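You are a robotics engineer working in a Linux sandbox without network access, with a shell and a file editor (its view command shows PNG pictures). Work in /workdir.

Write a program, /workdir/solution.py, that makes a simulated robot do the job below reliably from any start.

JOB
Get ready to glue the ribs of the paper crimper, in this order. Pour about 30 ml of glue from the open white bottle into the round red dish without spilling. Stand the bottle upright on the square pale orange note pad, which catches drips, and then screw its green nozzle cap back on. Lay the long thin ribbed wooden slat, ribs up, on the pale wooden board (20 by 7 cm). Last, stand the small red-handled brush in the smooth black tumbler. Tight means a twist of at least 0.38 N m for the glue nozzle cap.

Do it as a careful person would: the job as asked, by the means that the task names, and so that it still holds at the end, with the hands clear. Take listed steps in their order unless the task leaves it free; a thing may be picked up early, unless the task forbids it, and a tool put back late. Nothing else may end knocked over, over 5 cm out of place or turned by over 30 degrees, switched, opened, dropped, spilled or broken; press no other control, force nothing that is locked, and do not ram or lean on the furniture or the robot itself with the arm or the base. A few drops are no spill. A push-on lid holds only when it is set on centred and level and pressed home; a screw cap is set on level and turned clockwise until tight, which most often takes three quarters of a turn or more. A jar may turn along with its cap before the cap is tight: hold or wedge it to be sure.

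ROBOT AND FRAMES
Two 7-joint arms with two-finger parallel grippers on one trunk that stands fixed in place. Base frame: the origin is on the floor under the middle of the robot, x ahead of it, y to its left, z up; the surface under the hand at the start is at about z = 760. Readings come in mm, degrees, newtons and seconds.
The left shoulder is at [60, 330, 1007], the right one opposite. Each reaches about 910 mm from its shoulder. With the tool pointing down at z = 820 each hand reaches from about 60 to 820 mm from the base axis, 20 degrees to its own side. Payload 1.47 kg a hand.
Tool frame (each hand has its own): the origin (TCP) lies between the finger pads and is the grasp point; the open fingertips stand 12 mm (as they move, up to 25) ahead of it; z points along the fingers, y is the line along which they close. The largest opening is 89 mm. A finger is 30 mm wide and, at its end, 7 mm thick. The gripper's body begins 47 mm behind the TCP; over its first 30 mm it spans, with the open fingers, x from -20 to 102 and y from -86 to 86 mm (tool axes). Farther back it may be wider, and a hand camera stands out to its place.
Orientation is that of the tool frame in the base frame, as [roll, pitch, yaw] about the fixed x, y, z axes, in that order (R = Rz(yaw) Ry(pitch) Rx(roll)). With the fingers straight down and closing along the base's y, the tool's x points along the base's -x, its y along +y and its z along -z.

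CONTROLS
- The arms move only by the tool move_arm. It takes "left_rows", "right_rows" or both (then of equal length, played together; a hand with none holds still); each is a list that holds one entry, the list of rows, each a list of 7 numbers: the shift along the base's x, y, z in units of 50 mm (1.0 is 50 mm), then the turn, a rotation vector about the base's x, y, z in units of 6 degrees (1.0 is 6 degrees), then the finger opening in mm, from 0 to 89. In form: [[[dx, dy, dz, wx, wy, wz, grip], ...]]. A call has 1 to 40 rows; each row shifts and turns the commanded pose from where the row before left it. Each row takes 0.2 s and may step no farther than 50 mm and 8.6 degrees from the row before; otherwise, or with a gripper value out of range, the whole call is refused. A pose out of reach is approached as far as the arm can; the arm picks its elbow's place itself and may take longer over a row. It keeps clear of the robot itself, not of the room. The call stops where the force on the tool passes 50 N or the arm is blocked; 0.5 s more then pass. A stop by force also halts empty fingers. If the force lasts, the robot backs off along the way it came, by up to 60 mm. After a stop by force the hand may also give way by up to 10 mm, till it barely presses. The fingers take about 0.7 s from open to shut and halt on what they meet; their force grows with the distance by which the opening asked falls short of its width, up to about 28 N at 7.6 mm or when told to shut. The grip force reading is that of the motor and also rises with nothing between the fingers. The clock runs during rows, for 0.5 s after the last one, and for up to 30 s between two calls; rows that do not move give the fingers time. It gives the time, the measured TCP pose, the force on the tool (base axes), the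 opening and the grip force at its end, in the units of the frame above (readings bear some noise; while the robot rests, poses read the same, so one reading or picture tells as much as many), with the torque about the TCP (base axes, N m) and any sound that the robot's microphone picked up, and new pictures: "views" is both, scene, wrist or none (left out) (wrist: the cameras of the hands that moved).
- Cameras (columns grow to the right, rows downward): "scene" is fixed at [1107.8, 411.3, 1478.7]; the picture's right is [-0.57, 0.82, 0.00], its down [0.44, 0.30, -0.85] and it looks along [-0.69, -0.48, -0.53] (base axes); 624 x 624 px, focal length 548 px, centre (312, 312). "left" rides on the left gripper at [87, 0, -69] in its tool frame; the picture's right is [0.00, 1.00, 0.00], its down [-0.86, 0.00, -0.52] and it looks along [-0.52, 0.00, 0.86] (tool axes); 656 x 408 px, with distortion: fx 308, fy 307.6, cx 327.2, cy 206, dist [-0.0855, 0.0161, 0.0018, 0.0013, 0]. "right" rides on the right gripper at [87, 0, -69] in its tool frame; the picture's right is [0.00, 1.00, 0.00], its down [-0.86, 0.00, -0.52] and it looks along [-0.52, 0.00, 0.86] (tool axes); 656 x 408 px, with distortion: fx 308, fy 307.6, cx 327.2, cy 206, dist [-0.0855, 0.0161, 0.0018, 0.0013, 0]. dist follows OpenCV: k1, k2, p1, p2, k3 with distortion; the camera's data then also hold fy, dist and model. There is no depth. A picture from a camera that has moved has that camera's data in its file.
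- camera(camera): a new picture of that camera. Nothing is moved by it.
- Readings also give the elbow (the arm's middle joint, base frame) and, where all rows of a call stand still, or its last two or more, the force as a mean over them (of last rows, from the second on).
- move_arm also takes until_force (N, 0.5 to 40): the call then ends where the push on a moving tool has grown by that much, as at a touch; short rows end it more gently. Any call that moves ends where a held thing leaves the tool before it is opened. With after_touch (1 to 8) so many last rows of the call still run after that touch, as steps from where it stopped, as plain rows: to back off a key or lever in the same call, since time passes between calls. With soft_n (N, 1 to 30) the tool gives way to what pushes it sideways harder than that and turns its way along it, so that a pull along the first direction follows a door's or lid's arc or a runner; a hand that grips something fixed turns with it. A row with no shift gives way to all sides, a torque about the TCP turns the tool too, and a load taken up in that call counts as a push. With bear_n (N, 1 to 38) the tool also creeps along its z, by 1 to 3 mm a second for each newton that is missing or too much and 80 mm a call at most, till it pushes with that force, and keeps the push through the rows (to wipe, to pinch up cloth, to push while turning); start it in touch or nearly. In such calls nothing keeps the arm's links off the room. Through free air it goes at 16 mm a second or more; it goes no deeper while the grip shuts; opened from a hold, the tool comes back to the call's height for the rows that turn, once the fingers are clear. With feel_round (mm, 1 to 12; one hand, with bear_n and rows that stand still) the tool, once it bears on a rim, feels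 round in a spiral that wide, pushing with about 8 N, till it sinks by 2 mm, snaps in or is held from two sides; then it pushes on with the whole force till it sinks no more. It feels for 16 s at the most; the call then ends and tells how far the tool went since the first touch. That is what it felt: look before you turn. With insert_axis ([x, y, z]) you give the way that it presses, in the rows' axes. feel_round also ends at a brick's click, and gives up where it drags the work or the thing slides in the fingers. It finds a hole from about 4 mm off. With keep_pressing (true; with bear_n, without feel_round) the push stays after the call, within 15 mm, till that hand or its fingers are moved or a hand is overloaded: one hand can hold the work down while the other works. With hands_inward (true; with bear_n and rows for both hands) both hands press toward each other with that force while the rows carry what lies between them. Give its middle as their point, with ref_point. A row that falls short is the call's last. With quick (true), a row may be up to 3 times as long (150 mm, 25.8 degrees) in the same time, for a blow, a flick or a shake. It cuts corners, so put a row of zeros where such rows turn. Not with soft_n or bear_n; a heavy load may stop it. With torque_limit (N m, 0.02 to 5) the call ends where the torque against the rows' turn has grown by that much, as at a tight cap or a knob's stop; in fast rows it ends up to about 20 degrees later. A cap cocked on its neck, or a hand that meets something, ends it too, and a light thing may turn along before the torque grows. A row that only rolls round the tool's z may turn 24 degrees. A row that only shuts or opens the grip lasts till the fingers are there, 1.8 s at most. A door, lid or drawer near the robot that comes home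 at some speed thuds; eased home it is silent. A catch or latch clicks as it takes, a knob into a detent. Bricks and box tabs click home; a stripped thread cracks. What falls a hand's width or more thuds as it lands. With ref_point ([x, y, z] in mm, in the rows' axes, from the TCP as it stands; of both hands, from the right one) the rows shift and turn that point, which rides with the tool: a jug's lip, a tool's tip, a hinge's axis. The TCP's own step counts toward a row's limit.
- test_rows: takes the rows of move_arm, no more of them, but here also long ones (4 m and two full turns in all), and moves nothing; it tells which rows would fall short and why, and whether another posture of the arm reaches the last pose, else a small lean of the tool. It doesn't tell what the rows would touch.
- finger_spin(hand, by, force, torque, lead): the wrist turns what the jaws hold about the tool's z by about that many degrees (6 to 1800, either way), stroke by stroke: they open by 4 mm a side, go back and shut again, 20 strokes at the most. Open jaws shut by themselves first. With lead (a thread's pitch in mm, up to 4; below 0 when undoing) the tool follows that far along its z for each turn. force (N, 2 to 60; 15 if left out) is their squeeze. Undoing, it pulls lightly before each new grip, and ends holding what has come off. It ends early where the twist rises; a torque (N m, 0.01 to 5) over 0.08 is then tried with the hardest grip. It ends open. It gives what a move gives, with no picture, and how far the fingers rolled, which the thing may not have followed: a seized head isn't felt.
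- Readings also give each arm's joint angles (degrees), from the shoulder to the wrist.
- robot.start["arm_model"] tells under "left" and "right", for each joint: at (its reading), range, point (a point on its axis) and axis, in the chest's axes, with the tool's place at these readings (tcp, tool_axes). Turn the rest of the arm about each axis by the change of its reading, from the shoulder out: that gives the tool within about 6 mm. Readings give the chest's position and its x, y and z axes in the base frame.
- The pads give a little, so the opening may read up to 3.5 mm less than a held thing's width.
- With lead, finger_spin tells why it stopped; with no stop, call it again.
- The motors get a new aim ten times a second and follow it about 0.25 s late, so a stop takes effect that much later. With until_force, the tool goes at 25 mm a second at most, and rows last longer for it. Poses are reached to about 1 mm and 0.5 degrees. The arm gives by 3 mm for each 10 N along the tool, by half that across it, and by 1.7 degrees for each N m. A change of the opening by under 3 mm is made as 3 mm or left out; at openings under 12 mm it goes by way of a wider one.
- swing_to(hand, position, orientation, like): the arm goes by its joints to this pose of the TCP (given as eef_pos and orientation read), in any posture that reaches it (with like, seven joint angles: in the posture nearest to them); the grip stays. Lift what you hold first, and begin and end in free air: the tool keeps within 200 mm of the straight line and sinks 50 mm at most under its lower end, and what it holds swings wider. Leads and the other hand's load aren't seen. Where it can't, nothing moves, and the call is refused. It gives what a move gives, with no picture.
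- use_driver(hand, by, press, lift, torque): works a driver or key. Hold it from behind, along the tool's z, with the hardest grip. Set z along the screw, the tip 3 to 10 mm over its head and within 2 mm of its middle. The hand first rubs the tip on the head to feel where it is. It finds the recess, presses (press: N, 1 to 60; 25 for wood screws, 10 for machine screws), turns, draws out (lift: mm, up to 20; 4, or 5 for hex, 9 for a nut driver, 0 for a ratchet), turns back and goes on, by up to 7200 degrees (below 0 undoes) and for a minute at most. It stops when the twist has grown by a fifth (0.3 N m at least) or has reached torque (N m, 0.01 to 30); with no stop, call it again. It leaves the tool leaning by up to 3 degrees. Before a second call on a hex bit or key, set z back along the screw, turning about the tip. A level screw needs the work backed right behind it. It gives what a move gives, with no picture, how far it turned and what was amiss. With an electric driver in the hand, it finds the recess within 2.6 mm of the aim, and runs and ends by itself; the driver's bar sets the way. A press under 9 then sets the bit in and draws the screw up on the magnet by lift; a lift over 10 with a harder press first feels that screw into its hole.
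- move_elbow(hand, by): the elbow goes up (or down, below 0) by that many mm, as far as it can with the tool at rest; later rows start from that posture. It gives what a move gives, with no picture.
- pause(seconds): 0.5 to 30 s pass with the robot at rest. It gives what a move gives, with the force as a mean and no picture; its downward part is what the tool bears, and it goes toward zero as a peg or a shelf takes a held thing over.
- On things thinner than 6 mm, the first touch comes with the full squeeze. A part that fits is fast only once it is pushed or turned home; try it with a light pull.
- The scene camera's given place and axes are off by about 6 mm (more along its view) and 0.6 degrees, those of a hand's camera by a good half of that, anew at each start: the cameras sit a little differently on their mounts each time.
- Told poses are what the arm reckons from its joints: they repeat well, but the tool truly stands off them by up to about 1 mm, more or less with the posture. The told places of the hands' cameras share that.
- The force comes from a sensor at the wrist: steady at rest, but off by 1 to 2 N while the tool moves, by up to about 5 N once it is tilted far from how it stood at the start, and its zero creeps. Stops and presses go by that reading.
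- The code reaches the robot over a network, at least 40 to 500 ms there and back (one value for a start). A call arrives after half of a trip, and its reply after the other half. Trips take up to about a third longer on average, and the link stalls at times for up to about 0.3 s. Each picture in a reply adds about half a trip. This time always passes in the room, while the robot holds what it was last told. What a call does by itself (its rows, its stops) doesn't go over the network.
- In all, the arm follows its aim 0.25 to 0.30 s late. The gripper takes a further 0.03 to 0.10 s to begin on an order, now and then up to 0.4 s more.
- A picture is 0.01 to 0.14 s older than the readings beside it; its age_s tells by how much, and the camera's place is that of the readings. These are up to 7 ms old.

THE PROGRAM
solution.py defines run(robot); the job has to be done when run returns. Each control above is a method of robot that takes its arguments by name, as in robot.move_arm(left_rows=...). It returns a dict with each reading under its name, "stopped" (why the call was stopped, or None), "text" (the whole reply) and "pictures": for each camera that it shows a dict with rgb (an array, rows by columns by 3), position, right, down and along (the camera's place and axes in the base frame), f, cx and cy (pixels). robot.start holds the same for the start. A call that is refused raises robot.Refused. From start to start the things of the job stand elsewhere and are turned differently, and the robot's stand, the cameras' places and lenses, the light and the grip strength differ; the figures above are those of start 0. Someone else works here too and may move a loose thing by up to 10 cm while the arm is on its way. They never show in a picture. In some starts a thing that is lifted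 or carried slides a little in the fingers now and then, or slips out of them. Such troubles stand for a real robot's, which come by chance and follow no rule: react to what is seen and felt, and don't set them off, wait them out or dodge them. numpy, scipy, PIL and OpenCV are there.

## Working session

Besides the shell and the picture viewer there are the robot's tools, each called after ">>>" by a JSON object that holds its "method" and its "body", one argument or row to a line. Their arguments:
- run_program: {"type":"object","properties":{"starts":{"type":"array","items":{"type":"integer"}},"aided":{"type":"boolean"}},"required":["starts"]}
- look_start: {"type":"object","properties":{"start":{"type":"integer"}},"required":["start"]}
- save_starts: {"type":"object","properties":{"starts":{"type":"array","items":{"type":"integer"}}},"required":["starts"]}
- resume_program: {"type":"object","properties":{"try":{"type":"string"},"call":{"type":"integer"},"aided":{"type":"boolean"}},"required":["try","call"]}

Start 0 reads:
time: 0.0
left_eef_pos: [371.9, 122.6, 1152.5]
left_orientation: [-180.0, 0.0, -179.9]
left_contact_force: [0.0, 0.0, 0.0]
left_torque: [0.0, 0.0, 0.0]
left_width: 88.7
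left_grip_force: 0.1
left_joint angles: [49.7, -18.2, -12.6, 104.3, -3.9, 93.5, -142.4]
left_elbow: [41.0, 369.9, 1301.0]
right_eef_pos: [362.8, -147.4, 1185.9]
right_orientation: [-180.0, 0.0, -179.9]
right_contact_force: [0.0, 0.0, 0.0]
right_torque: [0.0, 0.0, 0.0]
right_width: 88.7
right_grip_force: 0.0
right_joint angles: [57.4, -21.0, -19.0, 100.0, -6.8, 99.8, -141.7]
right_elbow: [43.0, -388.9, 1298.1]
chest position: [0.0, -0.0, 1007.2]
chest axes: [[1.0, 0.0004, 0.0], [-0.0004, 1.0, 0.0], [0.0, 0.0, 1.0]]
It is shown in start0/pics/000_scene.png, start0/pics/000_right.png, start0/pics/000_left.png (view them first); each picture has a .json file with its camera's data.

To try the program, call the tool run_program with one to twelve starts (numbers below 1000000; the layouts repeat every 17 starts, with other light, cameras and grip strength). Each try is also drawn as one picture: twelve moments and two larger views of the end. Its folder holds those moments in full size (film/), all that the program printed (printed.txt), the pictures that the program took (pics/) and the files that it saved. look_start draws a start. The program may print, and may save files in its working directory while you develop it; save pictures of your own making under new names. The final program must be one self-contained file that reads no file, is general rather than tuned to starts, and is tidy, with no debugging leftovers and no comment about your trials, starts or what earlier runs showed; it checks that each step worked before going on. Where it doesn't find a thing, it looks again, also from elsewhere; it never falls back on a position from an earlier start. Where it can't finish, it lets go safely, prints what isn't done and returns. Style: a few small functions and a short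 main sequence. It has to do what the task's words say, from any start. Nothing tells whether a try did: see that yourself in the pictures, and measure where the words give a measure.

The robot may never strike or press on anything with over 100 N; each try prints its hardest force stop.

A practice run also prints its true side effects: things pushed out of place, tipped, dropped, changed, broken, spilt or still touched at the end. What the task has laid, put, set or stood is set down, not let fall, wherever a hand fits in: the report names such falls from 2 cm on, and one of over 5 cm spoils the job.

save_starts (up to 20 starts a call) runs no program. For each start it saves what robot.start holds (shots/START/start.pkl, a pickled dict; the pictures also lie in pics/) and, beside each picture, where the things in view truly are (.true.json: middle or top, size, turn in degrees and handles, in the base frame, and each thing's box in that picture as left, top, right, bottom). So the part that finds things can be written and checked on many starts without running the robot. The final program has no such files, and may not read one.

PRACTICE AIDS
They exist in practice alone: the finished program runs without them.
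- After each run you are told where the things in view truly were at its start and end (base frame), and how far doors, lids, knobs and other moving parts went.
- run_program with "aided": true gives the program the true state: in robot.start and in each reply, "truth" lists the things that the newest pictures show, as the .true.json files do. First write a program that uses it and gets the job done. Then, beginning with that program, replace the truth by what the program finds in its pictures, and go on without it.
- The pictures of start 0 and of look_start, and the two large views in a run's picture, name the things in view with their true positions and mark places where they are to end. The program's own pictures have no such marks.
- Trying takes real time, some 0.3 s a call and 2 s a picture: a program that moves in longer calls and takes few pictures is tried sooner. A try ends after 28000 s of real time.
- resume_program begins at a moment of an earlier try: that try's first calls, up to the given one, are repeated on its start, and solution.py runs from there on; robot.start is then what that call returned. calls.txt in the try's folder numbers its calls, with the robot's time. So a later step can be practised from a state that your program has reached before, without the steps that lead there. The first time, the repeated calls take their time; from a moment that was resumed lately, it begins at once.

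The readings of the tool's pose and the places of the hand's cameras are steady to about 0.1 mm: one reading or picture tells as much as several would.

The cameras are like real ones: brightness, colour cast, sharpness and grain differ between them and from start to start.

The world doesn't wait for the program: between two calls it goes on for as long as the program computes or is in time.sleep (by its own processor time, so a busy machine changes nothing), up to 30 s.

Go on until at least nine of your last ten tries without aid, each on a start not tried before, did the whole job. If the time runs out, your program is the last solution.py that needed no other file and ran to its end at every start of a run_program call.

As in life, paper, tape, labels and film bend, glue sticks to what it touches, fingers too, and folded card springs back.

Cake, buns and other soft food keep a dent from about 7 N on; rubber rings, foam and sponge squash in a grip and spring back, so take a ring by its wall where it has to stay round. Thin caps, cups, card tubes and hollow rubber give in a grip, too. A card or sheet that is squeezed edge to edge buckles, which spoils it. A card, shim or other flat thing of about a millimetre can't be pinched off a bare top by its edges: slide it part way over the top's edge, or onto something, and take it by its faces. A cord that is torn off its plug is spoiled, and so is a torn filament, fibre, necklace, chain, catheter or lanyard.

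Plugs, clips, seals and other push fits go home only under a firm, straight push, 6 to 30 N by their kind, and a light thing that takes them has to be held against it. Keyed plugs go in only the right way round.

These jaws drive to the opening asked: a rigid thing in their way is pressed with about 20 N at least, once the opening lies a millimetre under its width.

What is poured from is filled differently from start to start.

```bash
cd /workdir; ls -laR . | head -50; cat start0/pics/*.json; nproc; free -g; python3 -c "import cv2, scipy, numpy; print(cv2.__version__, scipy.__version__, numpy.__version__)"; python3 --version
```

```text
.:
total 16
drwxr-xr-x  4 agent agent 4096 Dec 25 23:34 .
drwxr-xr-x 22 root  root  4096 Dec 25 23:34 ..
drwxr-xr-x  2 agent agent 4096 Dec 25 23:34 pics
drwxr-xr-x  3 agent agent 4096 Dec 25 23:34 start0

./pics:
total 8
drwxr-xr-x 2 agent agent 4096 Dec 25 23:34 .
drwxr-xr-x 4 agent agent 4096 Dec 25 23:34 ..

./start0:
total 12
drwxr-xr-x 3 agent agent 4096 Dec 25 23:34 .
drwxr-xr-x 4 agent agent 4096 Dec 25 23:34 ..
drwxr-xr-x 2 agent agent 4096 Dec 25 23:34 pics

./start0/pics:
total 1368
drwxr-xr-x 2 agent agent   4096 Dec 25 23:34 .
drwxr-xr-x 3 agent agent   4096 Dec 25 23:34 ..
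-rw-r--r-- 1 agent agent    265 Jan  1  1970 000_left.json
-rw-r--r-- 1 agent agent 404703 Jan  1  1970 000_left.png
-rw-r--r-- 1 agent agent    274 Jan  1  1970 000_right.json
-rw-r--r-- 1 agent agent 408322 Jan  1  1970 000_right.png
-rw-r--r-- 1 agent agent    196 Jan  1  1970 000_scene.json
-rw-r--r-- 1 agent agent 561280 Jan  1  1970 000_scene.png
{"position": [284.3, 122.8, 1221.1], "right": [-0.0004, 1.0, -0.0003], "down": [0.856, 0.0006, 0.517], "along": [0.517, -0.0, -0.856], "f": 308.0, "cx": 327.2, "cy": 206.0, "fy": 307.6, "dist": [-0.0855, 0.0161, 0.0018, 0.0013, 0], "model": "radial", "age_s": 0.05}{"position": [275.6, -147.4, 1257.0], "right": [-0.0008, 1.0, -0.0012], "down": [0.8556, 0.0013, 0.5175], "along": [0.5175, -0.0007, -0.8556], "f": 308.0, "cx": 327.2, "cy": 206.0, "fy": 307.6, "dist": [-0.0855, 0.0161, 0.0018, 0.0013, 0], "model": "radial", "age_s": 0.027}{"position": [1107.8, 411.3, 1478.7], "right": [-0.5725, 0.8199, 0.0], "down": [0.4368, 0.305, -0.8462], "along": [-0.6938, -0.4845, -0.5328], "f": 548.3, "cx": 312.0, "cy": 312.0, "age_s": 0.068}2
               total        used        free      shared  buff/cache   available
Mem:               3           0           3           0           0           3
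Swap:              0           0           0
4.12.0 1.16.1 2.3.5
Python 3.13.15
```

View /workdir/start0/pics/000_scene.png

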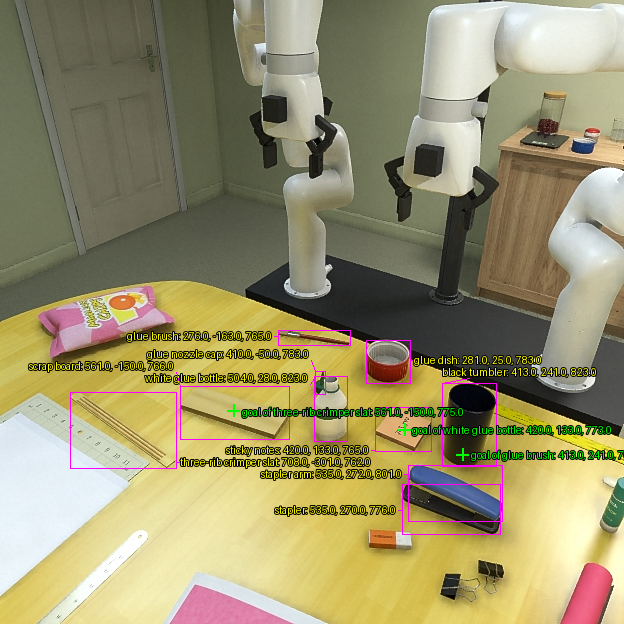

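View /workdir/start0/pics/000_right.png

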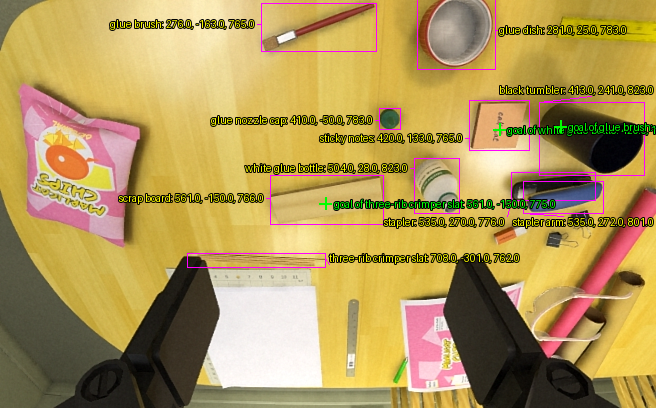

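View /workdir/start0/pics/000_left.png

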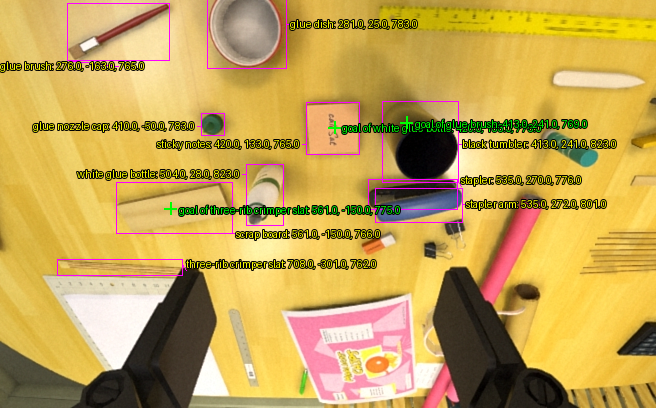

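>>> {"method": "save_starts", "body": {
  "starts": [0,1,2,3,4,5,6,7,8,9,10,11,12,13,14,15,16]
}}

```text
shots/0: start.pkl, pics/000_scene.true.json, pics/000_right.true.json, pics/000_left.true.json
shots/1: start.pkl, pics/000_scene.true.json, pics/000_right.true.json, pics/000_left.true.json
shots/2: start.pkl, pics/000_scene.true.json, pics/000_right.true.json, pics/000_left.true.json
shots/3: start.pkl, pics/000_scene.true.json, pics/000_right.true.json, pics/000_left.true.json
shots/4: start.pkl, pics/000_scene.true.json, pics/000_right.true.json, pics/000_left.true.json
shots/5: start.pkl, pics/000_scene.true.json, pics/000_right.true.json, pics/000_left.true.json
shots/6: start.pkl, pics/000_scene.true.json, pics/000_right.true.json, pics/000_left.true.json
shots/7: start.pkl, pics/000_scene.true.json, pics/000_right.true.json, pics/000_left.true.json
shots/8: start.pkl, pics/000_scene.true.json, pics/000_right.true.json, pics/000_left.true.json
shots/9: start.pkl, pics/000_scene.true.json, pics/000_right.true.json, pics/000_left.true.json
shots/10: start.pkl, pics/000_scene.true.json, pics/000_right.true.json, pics/000_left.true.json
shots/11: start.pkl, pics/000_scene.true.json, pics/000_right.true.json, pics/000_left.true.json
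shots/12: start.pkl, pics/000_scene.true.json, pics/000_right.true.json, pics/000_left.true.json
shots/13: start.pkl, pics/000_scene.true.json, pics/000_right.true.json, pics/000_left.true.json
shots/14: start.pkl, pics/000_scene.true.json, pics/000_right.true.json, pics/000_left.true.json
shots/15: start.pkl, pics/000_scene.true.json, pics/000_right.true.json, pics/000_left.true.json
shots/16: start.pkl, pics/000_scene.true.json, pics/000_right.true.json, pics/000_left.true.json
```

```bash
cd /workdir; ls -la shots/0 shots/0/pics; cat shots/0/pics/000_scene.true.json; echo; python3 -c "
import pickle
s=pickle.load(open('shots/0/start.pkl','rb'))
for k,v in s.items():
    if k=='pictures':
        for c,p in v.items(): print(c,{a:(b if a!='rgb' else b.shape) for a,b in p.items()})
    else: print(k,repr(v))
"
```

```text
shots/0:
total 2728
drwxr-xr-x  3 agent agent    4096 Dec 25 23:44 .
drwxr-xr-x 19 agent agent    4096 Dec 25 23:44 ..
drwxr-xr-x  2 agent agent    4096 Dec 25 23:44 pics
-rw-r--r--  1 agent agent 2778863 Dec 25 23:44 start.pkl

shots/0/pics:
total 1392
drwxr-xr-x 2 agent agent   4096 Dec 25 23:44 .
drwxr-xr-x 3 agent agent   4096 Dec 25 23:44 ..
-rw-r--r-- 1 agent agent    265 Jan  1  1970 000_left.json
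-rw-r--r-- 1 agent agent 405659 Jan  1  1970 000_left.png
-rw-r--r-- 1 agent agent   1805 Jan  1  1970 000_left.true.json
-rw-r--r-- 1 agent agent    274 Jan  1  1970 000_right.json
-rw-r--r-- 1 agent agent 410547 Jan  1  1970 000_right.png
-rw-r--r-- 1 agent agent   1807 Jan  1  1970 000_right.true.json
-rw-r--r-- 1 agent agent    196 Jan  1  1970 000_scene.json
-rw-r--r-- 1 agent agent 565998 Jan  1  1970 000_scene.png
-rw-r--r-- 1 agent agent   1810 Jan  1  1970 000_scene.true.json
{"time_s": 0.0, "things": [{"name": "white glue bottle", "centre": [504.0, 28.0, 823.0], "size": [58.0, 40.0, 126.0], "yaw": -41.0, "tilt": 0, "foot_top_z": [760.0, 886.0], "box": [314, 376, 347, 441]}, {"name": "glue dish", "centre": [281.0, 25.0, 783.0], "size": [90.0, 88.0, 46.0], "yaw": 44.0, "tilt": 0, "foot_top_z": [760.0, 806.0], "box": [366, 340, 410, 383]}, {"name": "sticky notes", "centre": [420.0, 133.0, 765.0], "size": [76.0, 76.0, 10.0], "yaw": 2.0, "tilt": 0, "foot_top_z": [760.0, 770.0], "box": [375, 407, 431, 451]}, {"name": "three-rib crimper slat", "centre": [708.0, -301.0, 762.0], "size": [292.0, 20.0, 5.0], "yaw": 87.0, "tilt": 0, "foot_top_z": [760.0, 765.0], "box": [70, 392, 176, 468]}, {"name": "scrap board", "centre": [561.0, -150.0, 766.0], "size": [200.0, 60.0, 12.0], "yaw": 101.0, "tilt": 0, "foot_top_z": [760.0, 772.0], "box": [180, 386, 289, 439]}, {"name": "glue brush", "centre": [276.0, -163.0, 765.0], "size": [165.0, 16.0, 10.0], "yaw": -72.0, "tilt": 0, "foot_top_z": [760.0, 770.0], "box": [278, 330, 350, 345]}, {"name": "black tumbler", "centre": [413.0, 241.0, 823.0], "size": [74.0, 72.0, 125.0], "yaw": 23.0, "tilt": 0, "foot_top_z": [760.0, 885.0], "box": [442, 383, 496, 466]}, {"name": "stapler arm", "centre": [535.0, 272.0, 801.0], "handles": [[540.0, 231.0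, 816.0]], "moves": "turns", "axis": [0.99, 0.14, 0.0], "pivot": [527.0, 329.0, 784.0], "now": -0.0, "shut_open": [0.0, 9.0], "box": [408, 465, 502, 521]}, {"name": "glue nozzle cap", "centre": [410.0, -50.0, 783.0], "size": [30.0, 30.0, 46.0], "yaw": 90.0, "tilt": 0, "foot_top_z": [760.0, 806.0], "box": [315, 371, 325, 394]}, {"name": "stapler", "centre": [535.0, 270.0, 776.0], "size": [150.0, 38.0, 32.0], "yaw": 98.0, "tilt": 0, "foot_top_z": [760.0, 792.0], "box": [402, 484, 500, 534]}]}
stopped None
text 'time: 0.0\nleft_eef_pos: [371.9, 122.6, 1152.5]\nleft_orientation: [-180.0, 0.0, -179.9]\nleft_contact_force: [0.0, 0.0, 0.0]\nleft_torque: [0.0, 0.0, 0.0]\nleft_width: 88.7\nleft_grip_force: 0.1\nleft_joint angles: [49.7, -18.2, -12.6, 104.3, -3.9, 93.5, -142.4]\nleft_elbow: [41.0, 369.9, 1301.0]\nright_eef_pos: [362.8, -147.4, 1185.9]\nright_orientation: [-180.0, 0.0, -179.9]\nright_contact_force: [0.0, 0.0, 0.0]\nright_torque: [0.0, 0.0, 0.0]\nright_width: 88.7\nright_grip_force: 0.0\nright_joint angles: [57.4, -21.0, -19.0, 100.0, -6.8, 99.8, -141.7]\nright_elbow: [43.0, -388.9, 1298.1]\nchest position: [0.0, -0.0, 1007.2]\nchest axes: [[1.0, 0.0004, 0.0], [-0.0004, 1.0, 0.0], [0.0, 0.0, 1.0]]'
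time 0.0
left_eef_pos [371.9, 122.6, 1152.5]
left_orientation [-180.0, 0.0, -179.9]
left_contact_force [0.0, 0.0, 0.0]
left_torque [0.0, 0.0, 0.0]
left_width 88.7
left_grip_force 0.1
left_joint angles [49.7, -18.2, -12.6, 104.3, -3.9, 93.5, -142.4]
left_elbow [41.0, 369.9, 1301.0]
right_eef_pos [362.8, -147.4, 1185.9]
right_orientation [-180.0, 0.0, -179.9]
right_contact_force [0.0, 0.0, 0.0]
right_torque [0.0, 0.0, 0.0]
right_width 88.7
right_grip_force 0.0
right_joint angles [57.4, -21.0, -19.0, 100.0, -6.8, 99.8, -141.7]
right_elbow [43.0, -388.9, 1298.1]
chest position [0.0, -0.0, 1007.2]
chest axes [[1.0, 0.0004, 0.0], [-0.0004, 1.0, 0.0], [0.0, 0.0, 1.0]]
scene {'position': array([1107.8,  411.3, 1478.7]), 'right': array([-0.5725,  0.8199,  0.    ]), 'down': array([ 0.4368,  0.305 , -0.8462]), 'along': array([-0.6938, -0.4845, -0.5328]), 'f': 548.3, 'cx': 312.0, 'cy': 312.0, 'age_s': 0.068, 'rgb': (624, 624, 3)}
right {'position': array([ 275.6, -147.4, 1257. ]), 'right': array([-8.0e-04,  1.0e+00, -1.2e-03]), 'down': array([0.8556, 0.0013, 0.5175]), 'along': array([ 5.175e-01, -7.000e-04, -8.556e-01]), 'f': 308.0, 'cx': 327.2, 'cy': 206.0, 'fy': 307.6, 'dist': array([-0.0855,  0.0161,  0.0018,  0.0013,  0.    ]), 'model': 'radial', 'age_s': 0.027, 'rgb': (408, 656, 3)}
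left {'position': array([ 284.3,  122.8, 1221.1]), 'right': array([-4.e-04,  1.e+00, -3.e-04]), 'down': array([8.56e-01, 6.00e-04, 5.17e-01]), 'along': array([ 0.517, -0.   , -0.856]), 'f': 308.0, 'cx': 327.2, 'cy': 206.0, 'fy': 307.6, 'dist': array([-0.0855,  0.0161,  0.0018,  0.0013,  0.    ]), 'model': 'radial', 'age_s': 0.05, 'rgb': (408, 656, 3)}
arm_model {'left': {'at': [49.73, -18.15, -12.56, 104.28, -3.9, 93.48, -142.42], 'range': [[-175.0, 175.0], [-116.0, 118.0], [-175.0, 175.0], [-3.0, 181.0], [-175.0, 175.0], [-95.0, 178.0], [-175.0, 175.0]], 'point': [[60.0, 330.0, 0.0], [60.0, 330.0, 0.0], [1.0, 399.7, 278.4], [41.2, 369.9, 294.4], [311.8, 168.6, 392.2], [311.8, 168.6, 392.2], [372.0, 122.3, 295.2]], 'axis': [[0.0, 0.0, -1.0], [0.763, 0.6464, 0.0], [0.2014, -0.2377, -0.9502], [0.6111, 0.7887, -0.0678], [-0.7915, 0.6081, -0.0603], [0.6092, 0.793, 0.0002], [0.0002, -0.0004, 1.0]], 'slides': [False, False, False, False, False, False, False], 'tcp': [372.0, 122.4, 145.4], 'tool_axes': [[-1.0, -0.0007, 0.0002], [-0.0007, 1.0, 0.0004], [-0.0002, 0.0004, -1.0]]}, 'right': {'at': [57.38, -21.0, -19.04, 100.03, -6.85, 99.83, -141.73], 'range': [[-175.0, 175.0], [-116.0, 118.0], [-175.0, 175.0], [-3.0, 181.0], [-175.0, 175.0], [-95.0, 178.0], [-175.0, 175.0]], 'point': [[60.0, -330.0, 0.0], [60.0, -330.0, 0.0], [3.4, -418.4, 273.5], [42.8, -388.6, 291.3], [302.9, -194.7, 425.7], [302.9, -194.7, 425.7], [362.5, -147.5, 328.7]], 'axis': [[0.0, 0.0, 1.0], [-0.8422, 0.5391, 0.0], [-0.1932, -0.3018, 0.9336], [-0.6319, 0.7662, 0.1169], [0.7728, 0.6112, 0.171], [-0.6203, 0.7844, -0.0005], [0.0005, -0.0002, -1.0]], 'slides': [False, False, False, False, False, False, False], 'tcp': [362.6, -147.6, 178.9], 'tool_axes': [[-1.0, -0.0011, -0.0005], [-0.0011, 1.0, -0.0002], [0.0005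, -0.0002, -1.0]]}}
```

```bash
cd /workdir; python3 -c "
import json,pickle
for s in range(17):
    T={}
    for c in ['scene','left','right']:
        for t in json.load(open(f'shots/{s}/pics/000_{c}.true.json'))['things']:
            T.setdefault(t['name'],t); T[t['name']].setdefault('cams',[]).append(c[0])
    st=pickle.load(open(f'shots/{s}/start.pkl','rb'))
    print('==',s,st['left_eef_pos'],st['right_eef_pos'],st['chest position'],st['pictures']['scene']['position'],st['pictures']['scene']['f'], st['left_orientation'])
    for n,t in sorted(T.items()):
        if n=='stapler arm': continue
        print('  ',n.ljust(24),t['centre'],t.get('size'),t.get('yaw'),t.get('tilt'),t.get('foot_top_z'),''.join(t['cams']))
"
```

```text
== 0 [371.9, 122.6, 1152.5] [362.8, -147.4, 1185.9] [0.0, -0.0, 1007.2] [1107.8  411.3 1478.7] 548.3 [-180.0, 0.0, -179.9]
   black tumbler            [413.0, 241.0, 823.0] [74.0, 72.0, 125.0] 23.0 0 [760.0, 885.0] slr
   glue brush               [276.0, -163.0, 765.0] [165.0, 16.0, 10.0] -72.0 0 [760.0, 770.0] slr
   glue dish                [281.0, 25.0, 783.0] [90.0, 88.0, 46.0] 44.0 0 [760.0, 806.0] slr
   glue nozzle cap          [410.0, -50.0, 783.0] [30.0, 30.0, 46.0] 90.0 0 [760.0, 806.0] slr
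   scrap board              [561.0, -150.0, 766.0] [200.0, 60.0, 12.0] 101.0 0 [760.0, 772.0] slr
   stapler                  [535.0, 270.0, 776.0] [150.0, 38.0, 32.0] 98.0 0 [760.0, 792.0] slr
   sticky notes             [420.0, 133.0, 765.0] [76.0, 76.0, 10.0] 2.0 0 [760.0, 770.0] slr
   three-rib crimper slat   [708.0, -301.0, 762.0] [292.0, 20.0, 5.0] 87.0 0 [760.0, 765.0] slr
   white glue bottle        [504.0, 28.0, 823.0] [58.0, 40.0, 126.0] -41.0 0 [760.0, 886.0] slr
== 1 [416.3, 201.7, 1104.6] [337.9, -198.2, 1201.1] [0.0, -0.1, 1006.8] [1219.9  274.4 1473.1] 586.6 [179.9, 0.0, 179.9]
   binder clip              [614.0, 362.0, 767.0] [32.0, 50.0, 16.0] 110.0 0 [759.0, 776.0] slr
   binder clip handle       [611.0, 361.0, 779.0] None None None None ssllrr
   black tumbler            [716.0, 84.0, 823.0] [74.0, 72.0, 125.0] 50.0 0 [760.0, 885.0] slr
   eraser                   [640.0, 220.0, 766.0] [62.0, 22.0, 12.0] 120.0 0 [760.0, 772.0] slr
   glue brush               [282.0, -240.0, 765.0] [165.0, 16.0, 10.0] 78.0 0 [760.0, 770.0] slr
   glue dish                [390.0, 359.0, 783.0] [90.0, 88.0, 46.0] -168.0 0 [760.0, 806.0] slr
   glue nozzle cap          [410.0, -50.0, 783.0] [30.0, 30.0, 46.0] 90.0 0 [760.0, 806.0] slr
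   glue stick               [430.0, 480.0, 804.0] [25.0, 25.0, 89.0] 90.0 0 [760.0, 849.0] slr
   glue stick cap           [430.0, 480.0, 842.0] [26.0, 25.0, 24.0] 90.0 0 [830.0, 854.0] slr
   scrap board              [460.0, -284.0, 766.0] [200.0, 60.0, 12.0] 17.0 0 [760.0, 772.0] slr
   stapler                  [535.0, 270.0, 776.0] [150.0, 38.0, 32.0] 98.0 0 [760.0, 792.0] slr
   sticky notes             [358.0, 28.0, 765.0] [76.0, 76.0, 10.0] 13.0 0 [760.0, 770.0] slr
   three-rib crimper slat   [626.0, -251.0, 762.0] [292.0, 20.0, 5.0] -100.0 0 [760.0, 765.0] slr
   white glue bottle        [512.0, 51.0, 823.0] [58.0, 40.0, 126.0] -71.0 0 [760.0, 886.0] slr
== 2 [373.3, 117.8, 1199.5] [391.3, -247.0, 1113.4] [0.0, -0.1, 1007.0] [ 1055.9 -1245.   1984.1] 857.2 [-179.9, 0.0, -179.9]
   black tumbler            [510.0, 76.0, 823.0] [74.0, 72.0, 125.0] 175.0 0 [760.0, 885.0] slr
   glue brush               [409.0, -345.0, 765.0] [165.0, 16.0, 10.0] 140.0 0 [760.0, 770.0] slr
   glue dish                [310.0, 55.0, 783.0] [90.0, 88.0, 46.0] -45.0 0 [760.0, 806.0] slr
   glue nozzle cap          [460.0, -50.0, 783.0] [30.0, 30.0, 46.0] 90.0 0 [760.0, 806.0] slr
   scrap board              [602.0, -236.0, 766.0] [200.0, 60.0, 12.0] 78.0 0 [760.0, 772.0] slr
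   sticky notes             [356.0, -150.0, 765.0] [76.0, 76.0, 10.0] -145.0 0 [760.0, 770.0] slr
   three-rib crimper slat   [642.0, -54.0, 762.0] [292.0, 20.0, 5.0] 169.0 0 [760.0, 765.0] slr
   white glue bottle        [696.0, 71.0, 823.0] [58.0, 40.0, 126.0] 165.0 0 [760.0, 886.0] slr
== 3 [358.9, 596.1, 1110.0] [347.8, -178.4, 1169.2] [0.1, -0.0, 1007.0] [1575.   -86.2 1896.6] 724.1 [-179.9, 0.0, -179.9]
   black tumbler            [586.0, -121.0, 823.0] [74.0, 72.0, 125.0] 169.0 0 [760.0, 885.0] slr
   bone folder              [390.0, 480.0, 763.0] [150.0, 22.0, 7.0] 90.0 4 [759.0, 768.0] slr
   glue brush               [519.0, -258.0, 765.0] [165.0, 16.0, 10.0] 106.0 0 [760.0, 770.0] slr
   glue dish                [456.0, 304.0, 783.0] [90.0, 88.0, 46.0] -159.0 0 [760.0, 806.0] slr
   glue nozzle cap          [460.0, -100.0, 783.0] [30.0, 30.0, 46.0] 90.0 0 [760.0, 806.0] slr
   glue stick               [480.0, 430.0, 804.0] [25.0, 25.0, 89.0] 90.0 0 [760.0, 849.0] slr
   glue stick cap           [480.0, 430.0, 842.0] [26.0, 25.0, 24.0] 90.0 0 [830.0, 854.0] slr
   scrap board              [610.0, -298.0, 766.0] [200.0, 60.0, 12.0] 89.0 0 [760.0, 772.0] slr
   spring clamp             [463.0, 645.0, 773.0] [129.0, 51.0, 27.0] 90.0 0 [760.0, 787.0] ssllrr
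   spring clamp arm         [432.0, 649.0, 773.0] None None None None ssllrr
   sticky notes             [455.0, 165.0, 765.0] [76.0, 76.0, 10.0] -6.0 0 [760.0, 770.0] slr
   three-rib crimper slat   [731.0, -294.0, 762.0] [292.0, 20.0, 5.0] -100.0 0 [760.0, 765.0] slr
   white glue bottle        [763.0, 146.0, 823.0] [58.0, 40.0, 126.0] -82.0 0 [760.0, 886.0] slr
   yardstick                [320.0, 600.0, 761.0] [914.0, 29.0, 2.0] 90.0 0 [760.0, 762.0] slr
== 4 [378.4, 102.0, 1150.0] [361.3, -152.6, 1137.6] [0.0, 0.1, 1007.0] [ 992.6  169.3 1678.9] 667.1 [180.0, 0.1, -179.9]
   black tumbler            [731.0, 127.0, 823.0] [74.0, 72.0, 125.0] -14.0 0 [760.0, 885.0] slr
   glue brush               [323.0, -260.0, 765.0] [165.0, 16.0, 10.0] 93.0 0 [760.0, 770.0] slr
   glue dish                [346.0, 260.0, 783.0] [90.0, 88.0, 46.0] -112.0 0 [760.0, 806.0] slr
   glue nozzle cap          [410.0, -50.0, 783.0] [30.0, 30.0, 46.0] 90.0 0 [760.0, 806.0] slr
   scrap board              [508.0, -302.0, 766.0] [200.0, 60.0, 12.0] 61.0 0 [760.0, 772.0] slr
   sticky notes             [348.0, 133.0, 765.0] [76.0, 76.0, 10.0] -125.0 0 [760.0, 770.0] slr
   three-rib crimper slat   [641.0, -245.0, 762.0] [292.0, 20.0, 5.0] -90.0 0 [760.0, 765.0] slr
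   white glue bottle        [524.0, 4.0, 823.0] [58.0, 40.0, 126.0] -23.0 0 [760.0, 886.0] slr
== 5 [340.8, 192.4, 1180.5] [366.6, -137.2, 1186.3] [-0.0, 0.1, 1007.0] [1182.9 -286.6 1853.5] 857.2 [179.9, 0.0, 179.9]
   black tumbler            [634.0, -48.0, 823.0] [74.0, 72.0, 125.0] -78.0 0 [760.0, 885.0] slr
   glue brush               [336.0, -236.0, 765.0] [165.0, 16.0, 10.0] 68.0 0 [760.0, 770.0] slr
   glue dish                [414.0, 291.0, 783.0] [90.0, 88.0, 46.0] 158.0 0 [760.0, 806.0] slr
   glue nozzle cap          [410.0, -50.0, 783.0] [30.0, 30.0, 46.0] 90.0 0 [760.0, 806.0] slr
   scrap board              [527.0, -140.0, 766.0] [200.0, 60.0, 12.0] 85.0 0 [760.0, 772.0] slr
   sticky notes             [458.0, 39.0, 765.0] [76.0, 76.0, 10.0] 85.0 0 [760.0, 770.0] slr
   three-rib crimper slat   [701.0, 38.0, 762.0] [292.0, 20.0, 5.0] 90.0 0 [760.0, 765.0] slr
   white glue bottle        [371.0, 104.0, 823.0] [58.0, 40.0, 126.0] 94.0 0 [760.0, 886.0] slr
== 6 [362.4, 148.3, 1136.3] [371.4, -124.7, 1144.1] [0.1, -0.2, 1007.2] [1530.5  318.2 2228.5] 857.2 [-180.0, 0.0, 180.0]
   black tumbler            [556.0, 125.0, 823.0] [74.0, 72.0, 125.0] 1.0 0 [760.0, 885.0] slr
   glue brush               [345.0, -223.0, 765.0] [165.0, 16.0, 10.0] -119.0 0 [760.0, 770.0] slr
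   glue dish                [401.0, 401.0, 783.0] [90.0, 88.0, 46.0] -158.0 0 [760.0, 806.0] slr
   glue nozzle cap          [410.0, 0.0, 783.0] [30.0, 30.0, 46.0] 90.0 0 [760.0, 806.0] slr
   scrap board              [526.0, -296.0, 766.0] [200.0, 60.0, 12.0] 118.0 0 [760.0, 772.0] slr
   stapler                  [535.0, 320.0, 776.0] [150.0, 38.0, 32.0] 98.0 0 [760.0, 792.0] slr
   sticky notes             [257.0, -21.0, 765.0] [76.0, 76.0, 10.0] -27.0 0 [760.0, 770.0] slr
   three-rib crimper slat   [668.0, -90.0, 762.0] [292.0, 20.0, 5.0] 84.0 0 [760.0, 765.0] slr
   white glue bottle        [367.0, 136.0, 823.0] [58.0, 40.0, 126.0] 113.0 0 [760.0, 886.0] slr
== 7 [356.3, 162.5, 1122.4] [347.1, -181.2, 1204.6] [-0.1, -0.1, 1006.8] [ 826.5 -688.7 1581.7] 676.0 [180.0, 0.0, -179.9]
   black tumbler            [727.0, 94.0, 823.0] [74.0, 72.0, 125.0] 51.0 0 [760.0, 885.0] slr
   glue brush               [423.0, -242.0, 765.0] [165.0, 16.0, 10.0] 133.0 0 [760.0, 770.0] slr
   glue dish                [370.0, 119.0, 783.0] [90.0, 88.0, 46.0] -156.0 0 [760.0, 806.0] slr
   glue nozzle cap          [460.0, -50.0, 783.0] [30.0, 30.0, 46.0] 90.0 0 [760.0, 806.0] slr
   glue stick cap           [480.0, 480.0, 842.0] [26.0, 25.0, 24.0] 90.0 0 [830.0, 854.0] slr
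   scrap board              [594.0, -129.0, 766.0] [200.0, 60.0, 12.0] -89.0 0 [760.0, 772.0] slr
   stapler                  [585.0, 270.0, 776.0] [150.0, 38.0, 32.0] 98.0 0 [760.0, 792.0] slr
   sticky notes             [370.0, -70.0, 765.0] [76.0, 76.0, 10.0] -21.0 0 [760.0, 770.0] slr
   three-rib crimper slat   [785.0, -90.0, 763.0] [292.0, 20.0, 5.0] -166.0 3 [760.0, 766.0] slr
   white glue bottle        [572.0, 70.0, 823.0] [58.0, 40.0, 126.0] 149.0 0 [760.0, 886.0] slr
== 8 [320.3, 22.9, 1136.7] [354.8, -296.4, 1122.9] [0.0, -0.1, 1006.8] [ 916.2 -720.5 1473.6] 599.7 [-180.0, 0.0, -179.8]
   black tumbler            [720.0, 56.0, 823.0] [74.0, 72.0, 125.0] -123.0 0 [760.0, 885.0] slr
   glue brush               [332.0, -168.0, 765.0] [165.0, 16.0, 10.0] 67.0 0 [760.0, 770.0] slr
   glue dish                [463.0, 152.0, 783.0] [90.0, 88.0, 46.0] -92.0 0 [760.0, 806.0] slr
   glue nozzle cap          [460.0, -100.0, 783.0] [30.0, 30.0, 46.0] 90.0 0 [760.0, 806.0] slr
   scrap board              [559.0, -381.0, 766.0] [200.0, 60.0, 12.0] 130.0 0 [760.0, 772.0] slr
   sticky notes             [306.0, 88.0, 765.0] [76.0, 76.0, 10.0] 94.0 0 [760.0, 770.0] slr
   three-rib crimper slat   [678.0, -273.0, 762.0] [292.0, 20.0, 5.0] -91.0 0 [760.0, 765.0] slr
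   white glue bottle        [603.0, -241.0, 823.0] [58.0, 40.0, 126.0] -153.0 0 [760.0, 886.0] slr
== 9 [360.8, 152.5, 1104.6] [353.2, -170.2, 1142.3] [-0.1, 0.0, 1007.0] [ 274.1  798.8 1460.2] 729.7 [-180.0, 0.0, -180.0]
   black tumbler            [557.0, 105.0, 823.0] [74.0, 72.0, 125.0] 133.0 0 [760.0, 885.0] slr
   eraser                   [640.0, 220.0, 766.0] [62.0, 22.0, 12.0] 120.0 0 [760.0, 772.0] slr
   glue brush               [318.0, -360.0, 765.0] [165.0, 16.0, 10.0] -8.0 0 [760.0, 770.0] slr
   glue dish                [432.0, 323.0, 783.0] [90.0, 88.0, 46.0] -102.0 0 [760.0, 806.0] slr
   glue nozzle cap          [410.0, -50.0, 783.0] [30.0, 30.0, 46.0] 90.0 0 [760.0, 806.0] slr
   glue stick cap           [430.0, 480.0, 842.0] [26.0, 25.0, 24.0] 90.0 0 [830.0, 854.0] slr
   scrap board              [505.0, -159.0, 766.0] [200.0, 60.0, 12.0] 5.0 0 [760.0, 772.0] slr
   stapler                  [535.0, 270.0, 776.0] [150.0, 38.0, 32.0] 98.0 0 [760.0, 792.0] slr
   sticky notes             [262.0, -58.0, 765.0] [76.0, 76.0, 10.0] 132.0 0 [760.0, 770.0] slr
   three-rib crimper slat   [677.0, -117.0, 762.0] [292.0, 20.0, 5.0] -84.0 0 [760.0, 765.0] slr
   white glue bottle        [533.0, -19.0, 823.0] [58.0, 40.0, 126.0] -30.0 0 [760.0, 886.0] slr
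== 10 [379.9, 97.0, 1112.5] [400.3, -233.4, 1107.5] [-0.1, 0.1, 1007.1] [ 895.5 -678.3 1528.8] 657.8 [-180.0, 0.0, -179.7]
   black tumbler            [565.0, 100.0, 823.0] [74.0, 72.0, 125.0] -70.0 0 [760.0, 885.0] slr
   glue brush               [302.0, -125.0, 765.0] [165.0, 16.0, 10.0] 14.0 0 [760.0, 770.0] slr
   glue dish                [438.0, 88.0, 783.0] [90.0, 88.0, 46.0] 172.0 0 [760.0, 806.0] slr
   glue nozzle cap          [410.0, -50.0, 783.0] [30.0, 30.0, 46.0] 90.0 0 [760.0, 806.0] slr
   scrap board              [531.0, -286.0, 766.0] [200.0, 60.0, 12.0] -132.0 0 [760.0, 772.0] slr
   stapler                  [535.0, 270.0, 776.0] [150.0, 38.0, 32.0] 98.0 0 [760.0, 792.0] slr
   sticky notes             [302.0, 9.0, 765.0] [76.0, 76.0, 10.0] 30.0 0 [760.0, 770.0] slr
   three-rib crimper slat   [695.0, -120.0, 762.0] [292.0, 20.0, 5.0] -8.0 0 [760.0, 765.0] slr
   white glue bottle        [718.0, -1.0, 823.0] [58.0, 40.0, 126.0] -176.0 0 [760.0, 886.0] slr
== 11 [358.2, 158.4, 1105.7] [356.5, -162.5, 1148.2] [0.1, 0.1, 1007.0] [ 896.  -455.5 1632.3] 647.0 [-180.0, 0.1, 180.0]
   black tumbler            [775.0, 176.0, 823.0] [74.0, 72.0, 125.0] 111.0 0 [760.0, 885.0] slr
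   glue brush               [423.0, -313.0, 765.0] [165.0, 16.0, 10.0] 164.0 0 [760.0, 770.0] slr
   glue dish                [428.0, 214.0, 783.0] [90.0, 88.0, 46.0] -169.0 0 [760.0, 806.0] slr
   glue nozzle cap          [460.0, -50.0, 783.0] [30.0, 30.0, 46.0] 90.0 0 [760.0, 806.0] slr
   glue stick cap           [480.0, 480.0, 842.0] [26.0, 25.0, 24.0] 90.0 0 [830.0, 854.0] slr
   scrap board              [546.0, -136.0, 766.0] [200.0, 60.0, 12.0] 105.0 0 [760.0, 772.0] slr
   stapler                  [585.0, 270.0, 776.0] [150.0, 38.0, 32.0] 98.0 0 [760.0, 792.0] slr
   sticky notes             [407.0, -134.0, 765.0] [76.0, 76.0, 10.0] -56.0 0 [760.0, 770.0] slr
   three-rib crimper slat   [672.0, -131.0, 762.0] [292.0, 20.0, 5.0] -99.0 0 [760.0, 765.0] slr
   white glue bottle        [756.0, -6.0, 823.0] [58.0, 40.0, 126.0] 85.0 0 [760.0, 886.0] slr
== 12 [516.9, 81.5, 1115.9] [320.0, -225.8, 1199.1] [-0.0, 0.1, 1007.1] [ 892.9 -521.9 1573.1] 575.2 [-180.0, 0.0, 180.0]
   binder clip handle       [655.0, 332.0, 779.0] None None None None ssllrr
   black tumbler            [566.0, 114.0, 823.0] [74.0, 72.0, 125.0] -65.0 0 [760.0, 885.0] slr
   eraser                   [640.0, 220.0, 766.0] [62.0, 22.0, 12.0] 120.0 0 [760.0, 772.0] slr
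   glue brush               [334.0, -159.0, 765.0] [165.0, 16.0, 10.0] -79.0 0 [760.0, 770.0] slr
   glue dish                [411.0, 86.0, 783.0] [90.0, 88.0, 46.0] 173.0 0 [760.0, 806.0] slr
   glue nozzle cap          [410.0, -50.0, 783.0] [30.0, 30.0, 46.0] 90.0 0 [760.0, 806.0] slr
   scrap board              [542.0, -325.0, 766.0] [200.0, 60.0, 12.0] -77.0 0 [760.0, 772.0] slr
   stapler                  [535.0, 270.0, 776.0] [150.0, 38.0, 32.0] 98.0 0 [760.0, 792.0] slr
   sticky notes             [265.0, 144.0, 765.0] [76.0, 76.0, 10.0] -94.0 0 [760.0, 770.0] slr
   three-rib crimper slat   [634.0, -108.0, 762.0] [292.0, 20.0, 5.0] -88.0 0 [760.0, 765.0] slr
   white glue bottle        [522.0, -167.0, 823.0] [58.0, 40.0, 126.0] -150.0 0 [760.0, 886.0] slr
== 13 [379.8, 96.7, 1114.1] [360.7, -151.8, 1103.7] [-0.0, -0.0, 1006.9] [ 891.4  445.8 1481.5] 719.7 [180.0, 0.0, -179.9]
   black tumbler            [709.0, 72.0, 823.0] [74.0, 72.0, 125.0] -21.0 0 [760.0, 885.0] slr
   glue brush               [403.0, -375.0, 765.0] [165.0, 16.0, 10.0] -25.0 0 [760.0, 770.0] slr
   glue dish                [416.0, 204.0, 783.0] [90.0, 88.0, 46.0] 39.0 0 [760.0, 806.0] slr
   glue nozzle cap          [410.0, -50.0, 783.0] [30.0, 30.0, 46.0] 90.0 0 [760.0, 806.0] slr
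   scrap board              [541.0, -76.0, 766.0] [200.0, 60.0, 12.0] -119.0 0 [760.0, 772.0] slr
   stapler                  [535.0, 270.0, 776.0] [150.0, 38.0, 32.0] 98.0 0 [760.0, 792.0] slr
   sticky notes             [400.0, 50.0, 765.0] [76.0, 76.0, 10.0] 90.0 0 [760.0, 770.0] slr
   three-rib crimper slat   [668.0, -140.0, 762.0] [292.0, 20.0, 5.0] 84.0 0 [760.0, 765.0] slr
   white glue bottle        [304.0, -15.0, 823.0] [58.0, 40.0, 126.0] 128.0 0 [760.0, 886.0] slr
== 14 [378.3, 101.6, 1151.7] [342.0, -190.1, 1122.4] [-0.2, 0.0, 1007.2] [ 216.3  760.4 1508.5] 690.9 [180.0, 0.1, -179.8]
   black tumbler            [651.0, 127.0, 823.0] [74.0, 72.0, 125.0] -93.0 0 [760.0, 885.0] slr
   glue brush               [350.0, -214.0, 765.0] [165.0, 16.0, 10.0] -165.0 0 [760.0, 770.0] slr
   glue dish                [410.0, 331.0, 783.0] [90.0, 88.0, 46.0] -155.0 0 [760.0, 806.0] slr
   glue nozzle cap          [410.0, -50.0, 783.0] [30.0, 30.0, 46.0] 90.0 0 [760.0, 806.0] slr
   scrap board              [581.0, -327.0, 766.0] [200.0, 60.0, 12.0] -86.0 0 [760.0, 772.0] slr
   sticky notes             [349.0, 40.0, 765.0] [76.0, 76.0, 10.0] -31.0 0 [760.0, 770.0] slr
   three-rib crimper slat   [669.0, -172.0, 762.0] [292.0, 20.0, 5.0] -100.0 0 [760.0, 765.0] slr
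   white glue bottle        [593.0, -48.0, 823.0] [58.0, 40.0, 126.0] 74.0 0 [760.0, 886.0] slr
== 15 [364.0, 144.2, 1118.3] [347.5, -180.9, 1131.7] [-0.2, 0.0, 1006.8] [1073.5  189.2 1651.7] 626.2 [-180.0, 0.0, 180.0]
   black tumbler            [552.0, 11.0, 823.0] [74.0, 72.0, 125.0] 79.0 0 [760.0, 885.0] slr
   glue brush               [488.0, -206.0, 765.0] [165.0, 16.0, 10.0] 123.0 0 [760.0, 770.0] slr
   glue dish                [345.0, 28.0, 783.0] [90.0, 88.0, 46.0] -94.0 0 [760.0, 806.0] slr
   glue nozzle cap          [460.0, -100.0, 783.0] [30.0, 30.0, 46.0] 90.0 0 [760.0, 806.0] slr
   glue stick               [480.0, 430.0, 804.0] [25.0, 25.0, 89.0] 90.0 0 [760.0, 849.0] slr
   glue stick cap           [480.0, 430.0, 842.0] [26.0, 25.0, 24.0] 90.0 0 [830.0, 854.0] slr
   scrap board              [650.0, -241.0, 766.0] [200.0, 60.0, 12.0] 93.0 0 [760.0, 772.0] slr
   stapler                  [585.0, 220.0, 776.0] [150.0, 38.0, 32.0] 98.0 0 [760.0, 792.0] slr
   sticky notes             [490.0, 210.0, 765.0] [76.0, 76.0, 10.0] 122.0 0 [760.0, 770.0] slr
   three-rib crimper slat   [725.0, -251.0, 762.0] [292.0, 20.0, 5.0] 95.0 0 [760.0, 765.0] slr
   white glue bottle        [695.0, -51.0, 823.0] [58.0, 40.0, 126.0] -56.0 0 [760.0, 886.0] slr
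== 16 [358.7, 157.5, 1102.4] [359.9, -155.1, 1140.2] [-0.0, -0.1, 1007.1] [ 305.6 1180.2 1671. ] 857.2 [-180.0, 0.0, -179.9]
   black tumbler            [578.0, 127.0, 823.0] [74.0, 72.0, 125.0] -180.0 0 [760.0, 885.0] slr
   glue brush               [319.0, -283.0, 765.0] [165.0, 16.0, 10.0] -76.0 0 [760.0, 770.0] slr
   glue dish                [381.0, 357.0, 783.0] [90.0, 88.0, 46.0] 130.0 0 [760.0, 806.0] slr
   glue nozzle cap          [410.0, 0.0, 783.0] [30.0, 30.0, 46.0] 90.0 0 [760.0, 806.0] slr
   scrap board              [528.0, -243.0, 766.0] [200.0, 60.0, 12.0] 109.0 0 [760.0, 772.0] slr
   stapler                  [535.0, 320.0, 776.0] [150.0, 38.0, 32.0] 98.0 0 [760.0, 792.0] slr
   sticky notes             [442.0, 186.0, 765.0] [76.0, 76.0, 10.0] -23.0 0 [760.0, 770.0] slr
   three-rib crimper slat   [651.0, -223.0, 762.0] [292.0, 20.0, 5.0] 99.0 0 [760.0, 765.0] slr
   white glue bottle        [317.0, 163.0, 823.0] [58.0, 40.0, 126.0] -121.0 0 [760.0, 886.0] slr
```

```bash
cd /workdir; mkdir -p my; python3 -c "
import cv2,numpy as np
for k,ss in enumerate([range(0,6),range(6,12),range(12,17)]):
    ims=[cv2.imread(f'shots/{s}/pics/000_scene.png') for s in ss]
    while len(ims)<6: ims.append(ims[0]*0)
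    cv2.imwrite(f'my/sc{k}.png',np.vstack([np.hstack(ims[:3]),np.hstack(ims[3:])]))
"
```

```text
(no output)
```

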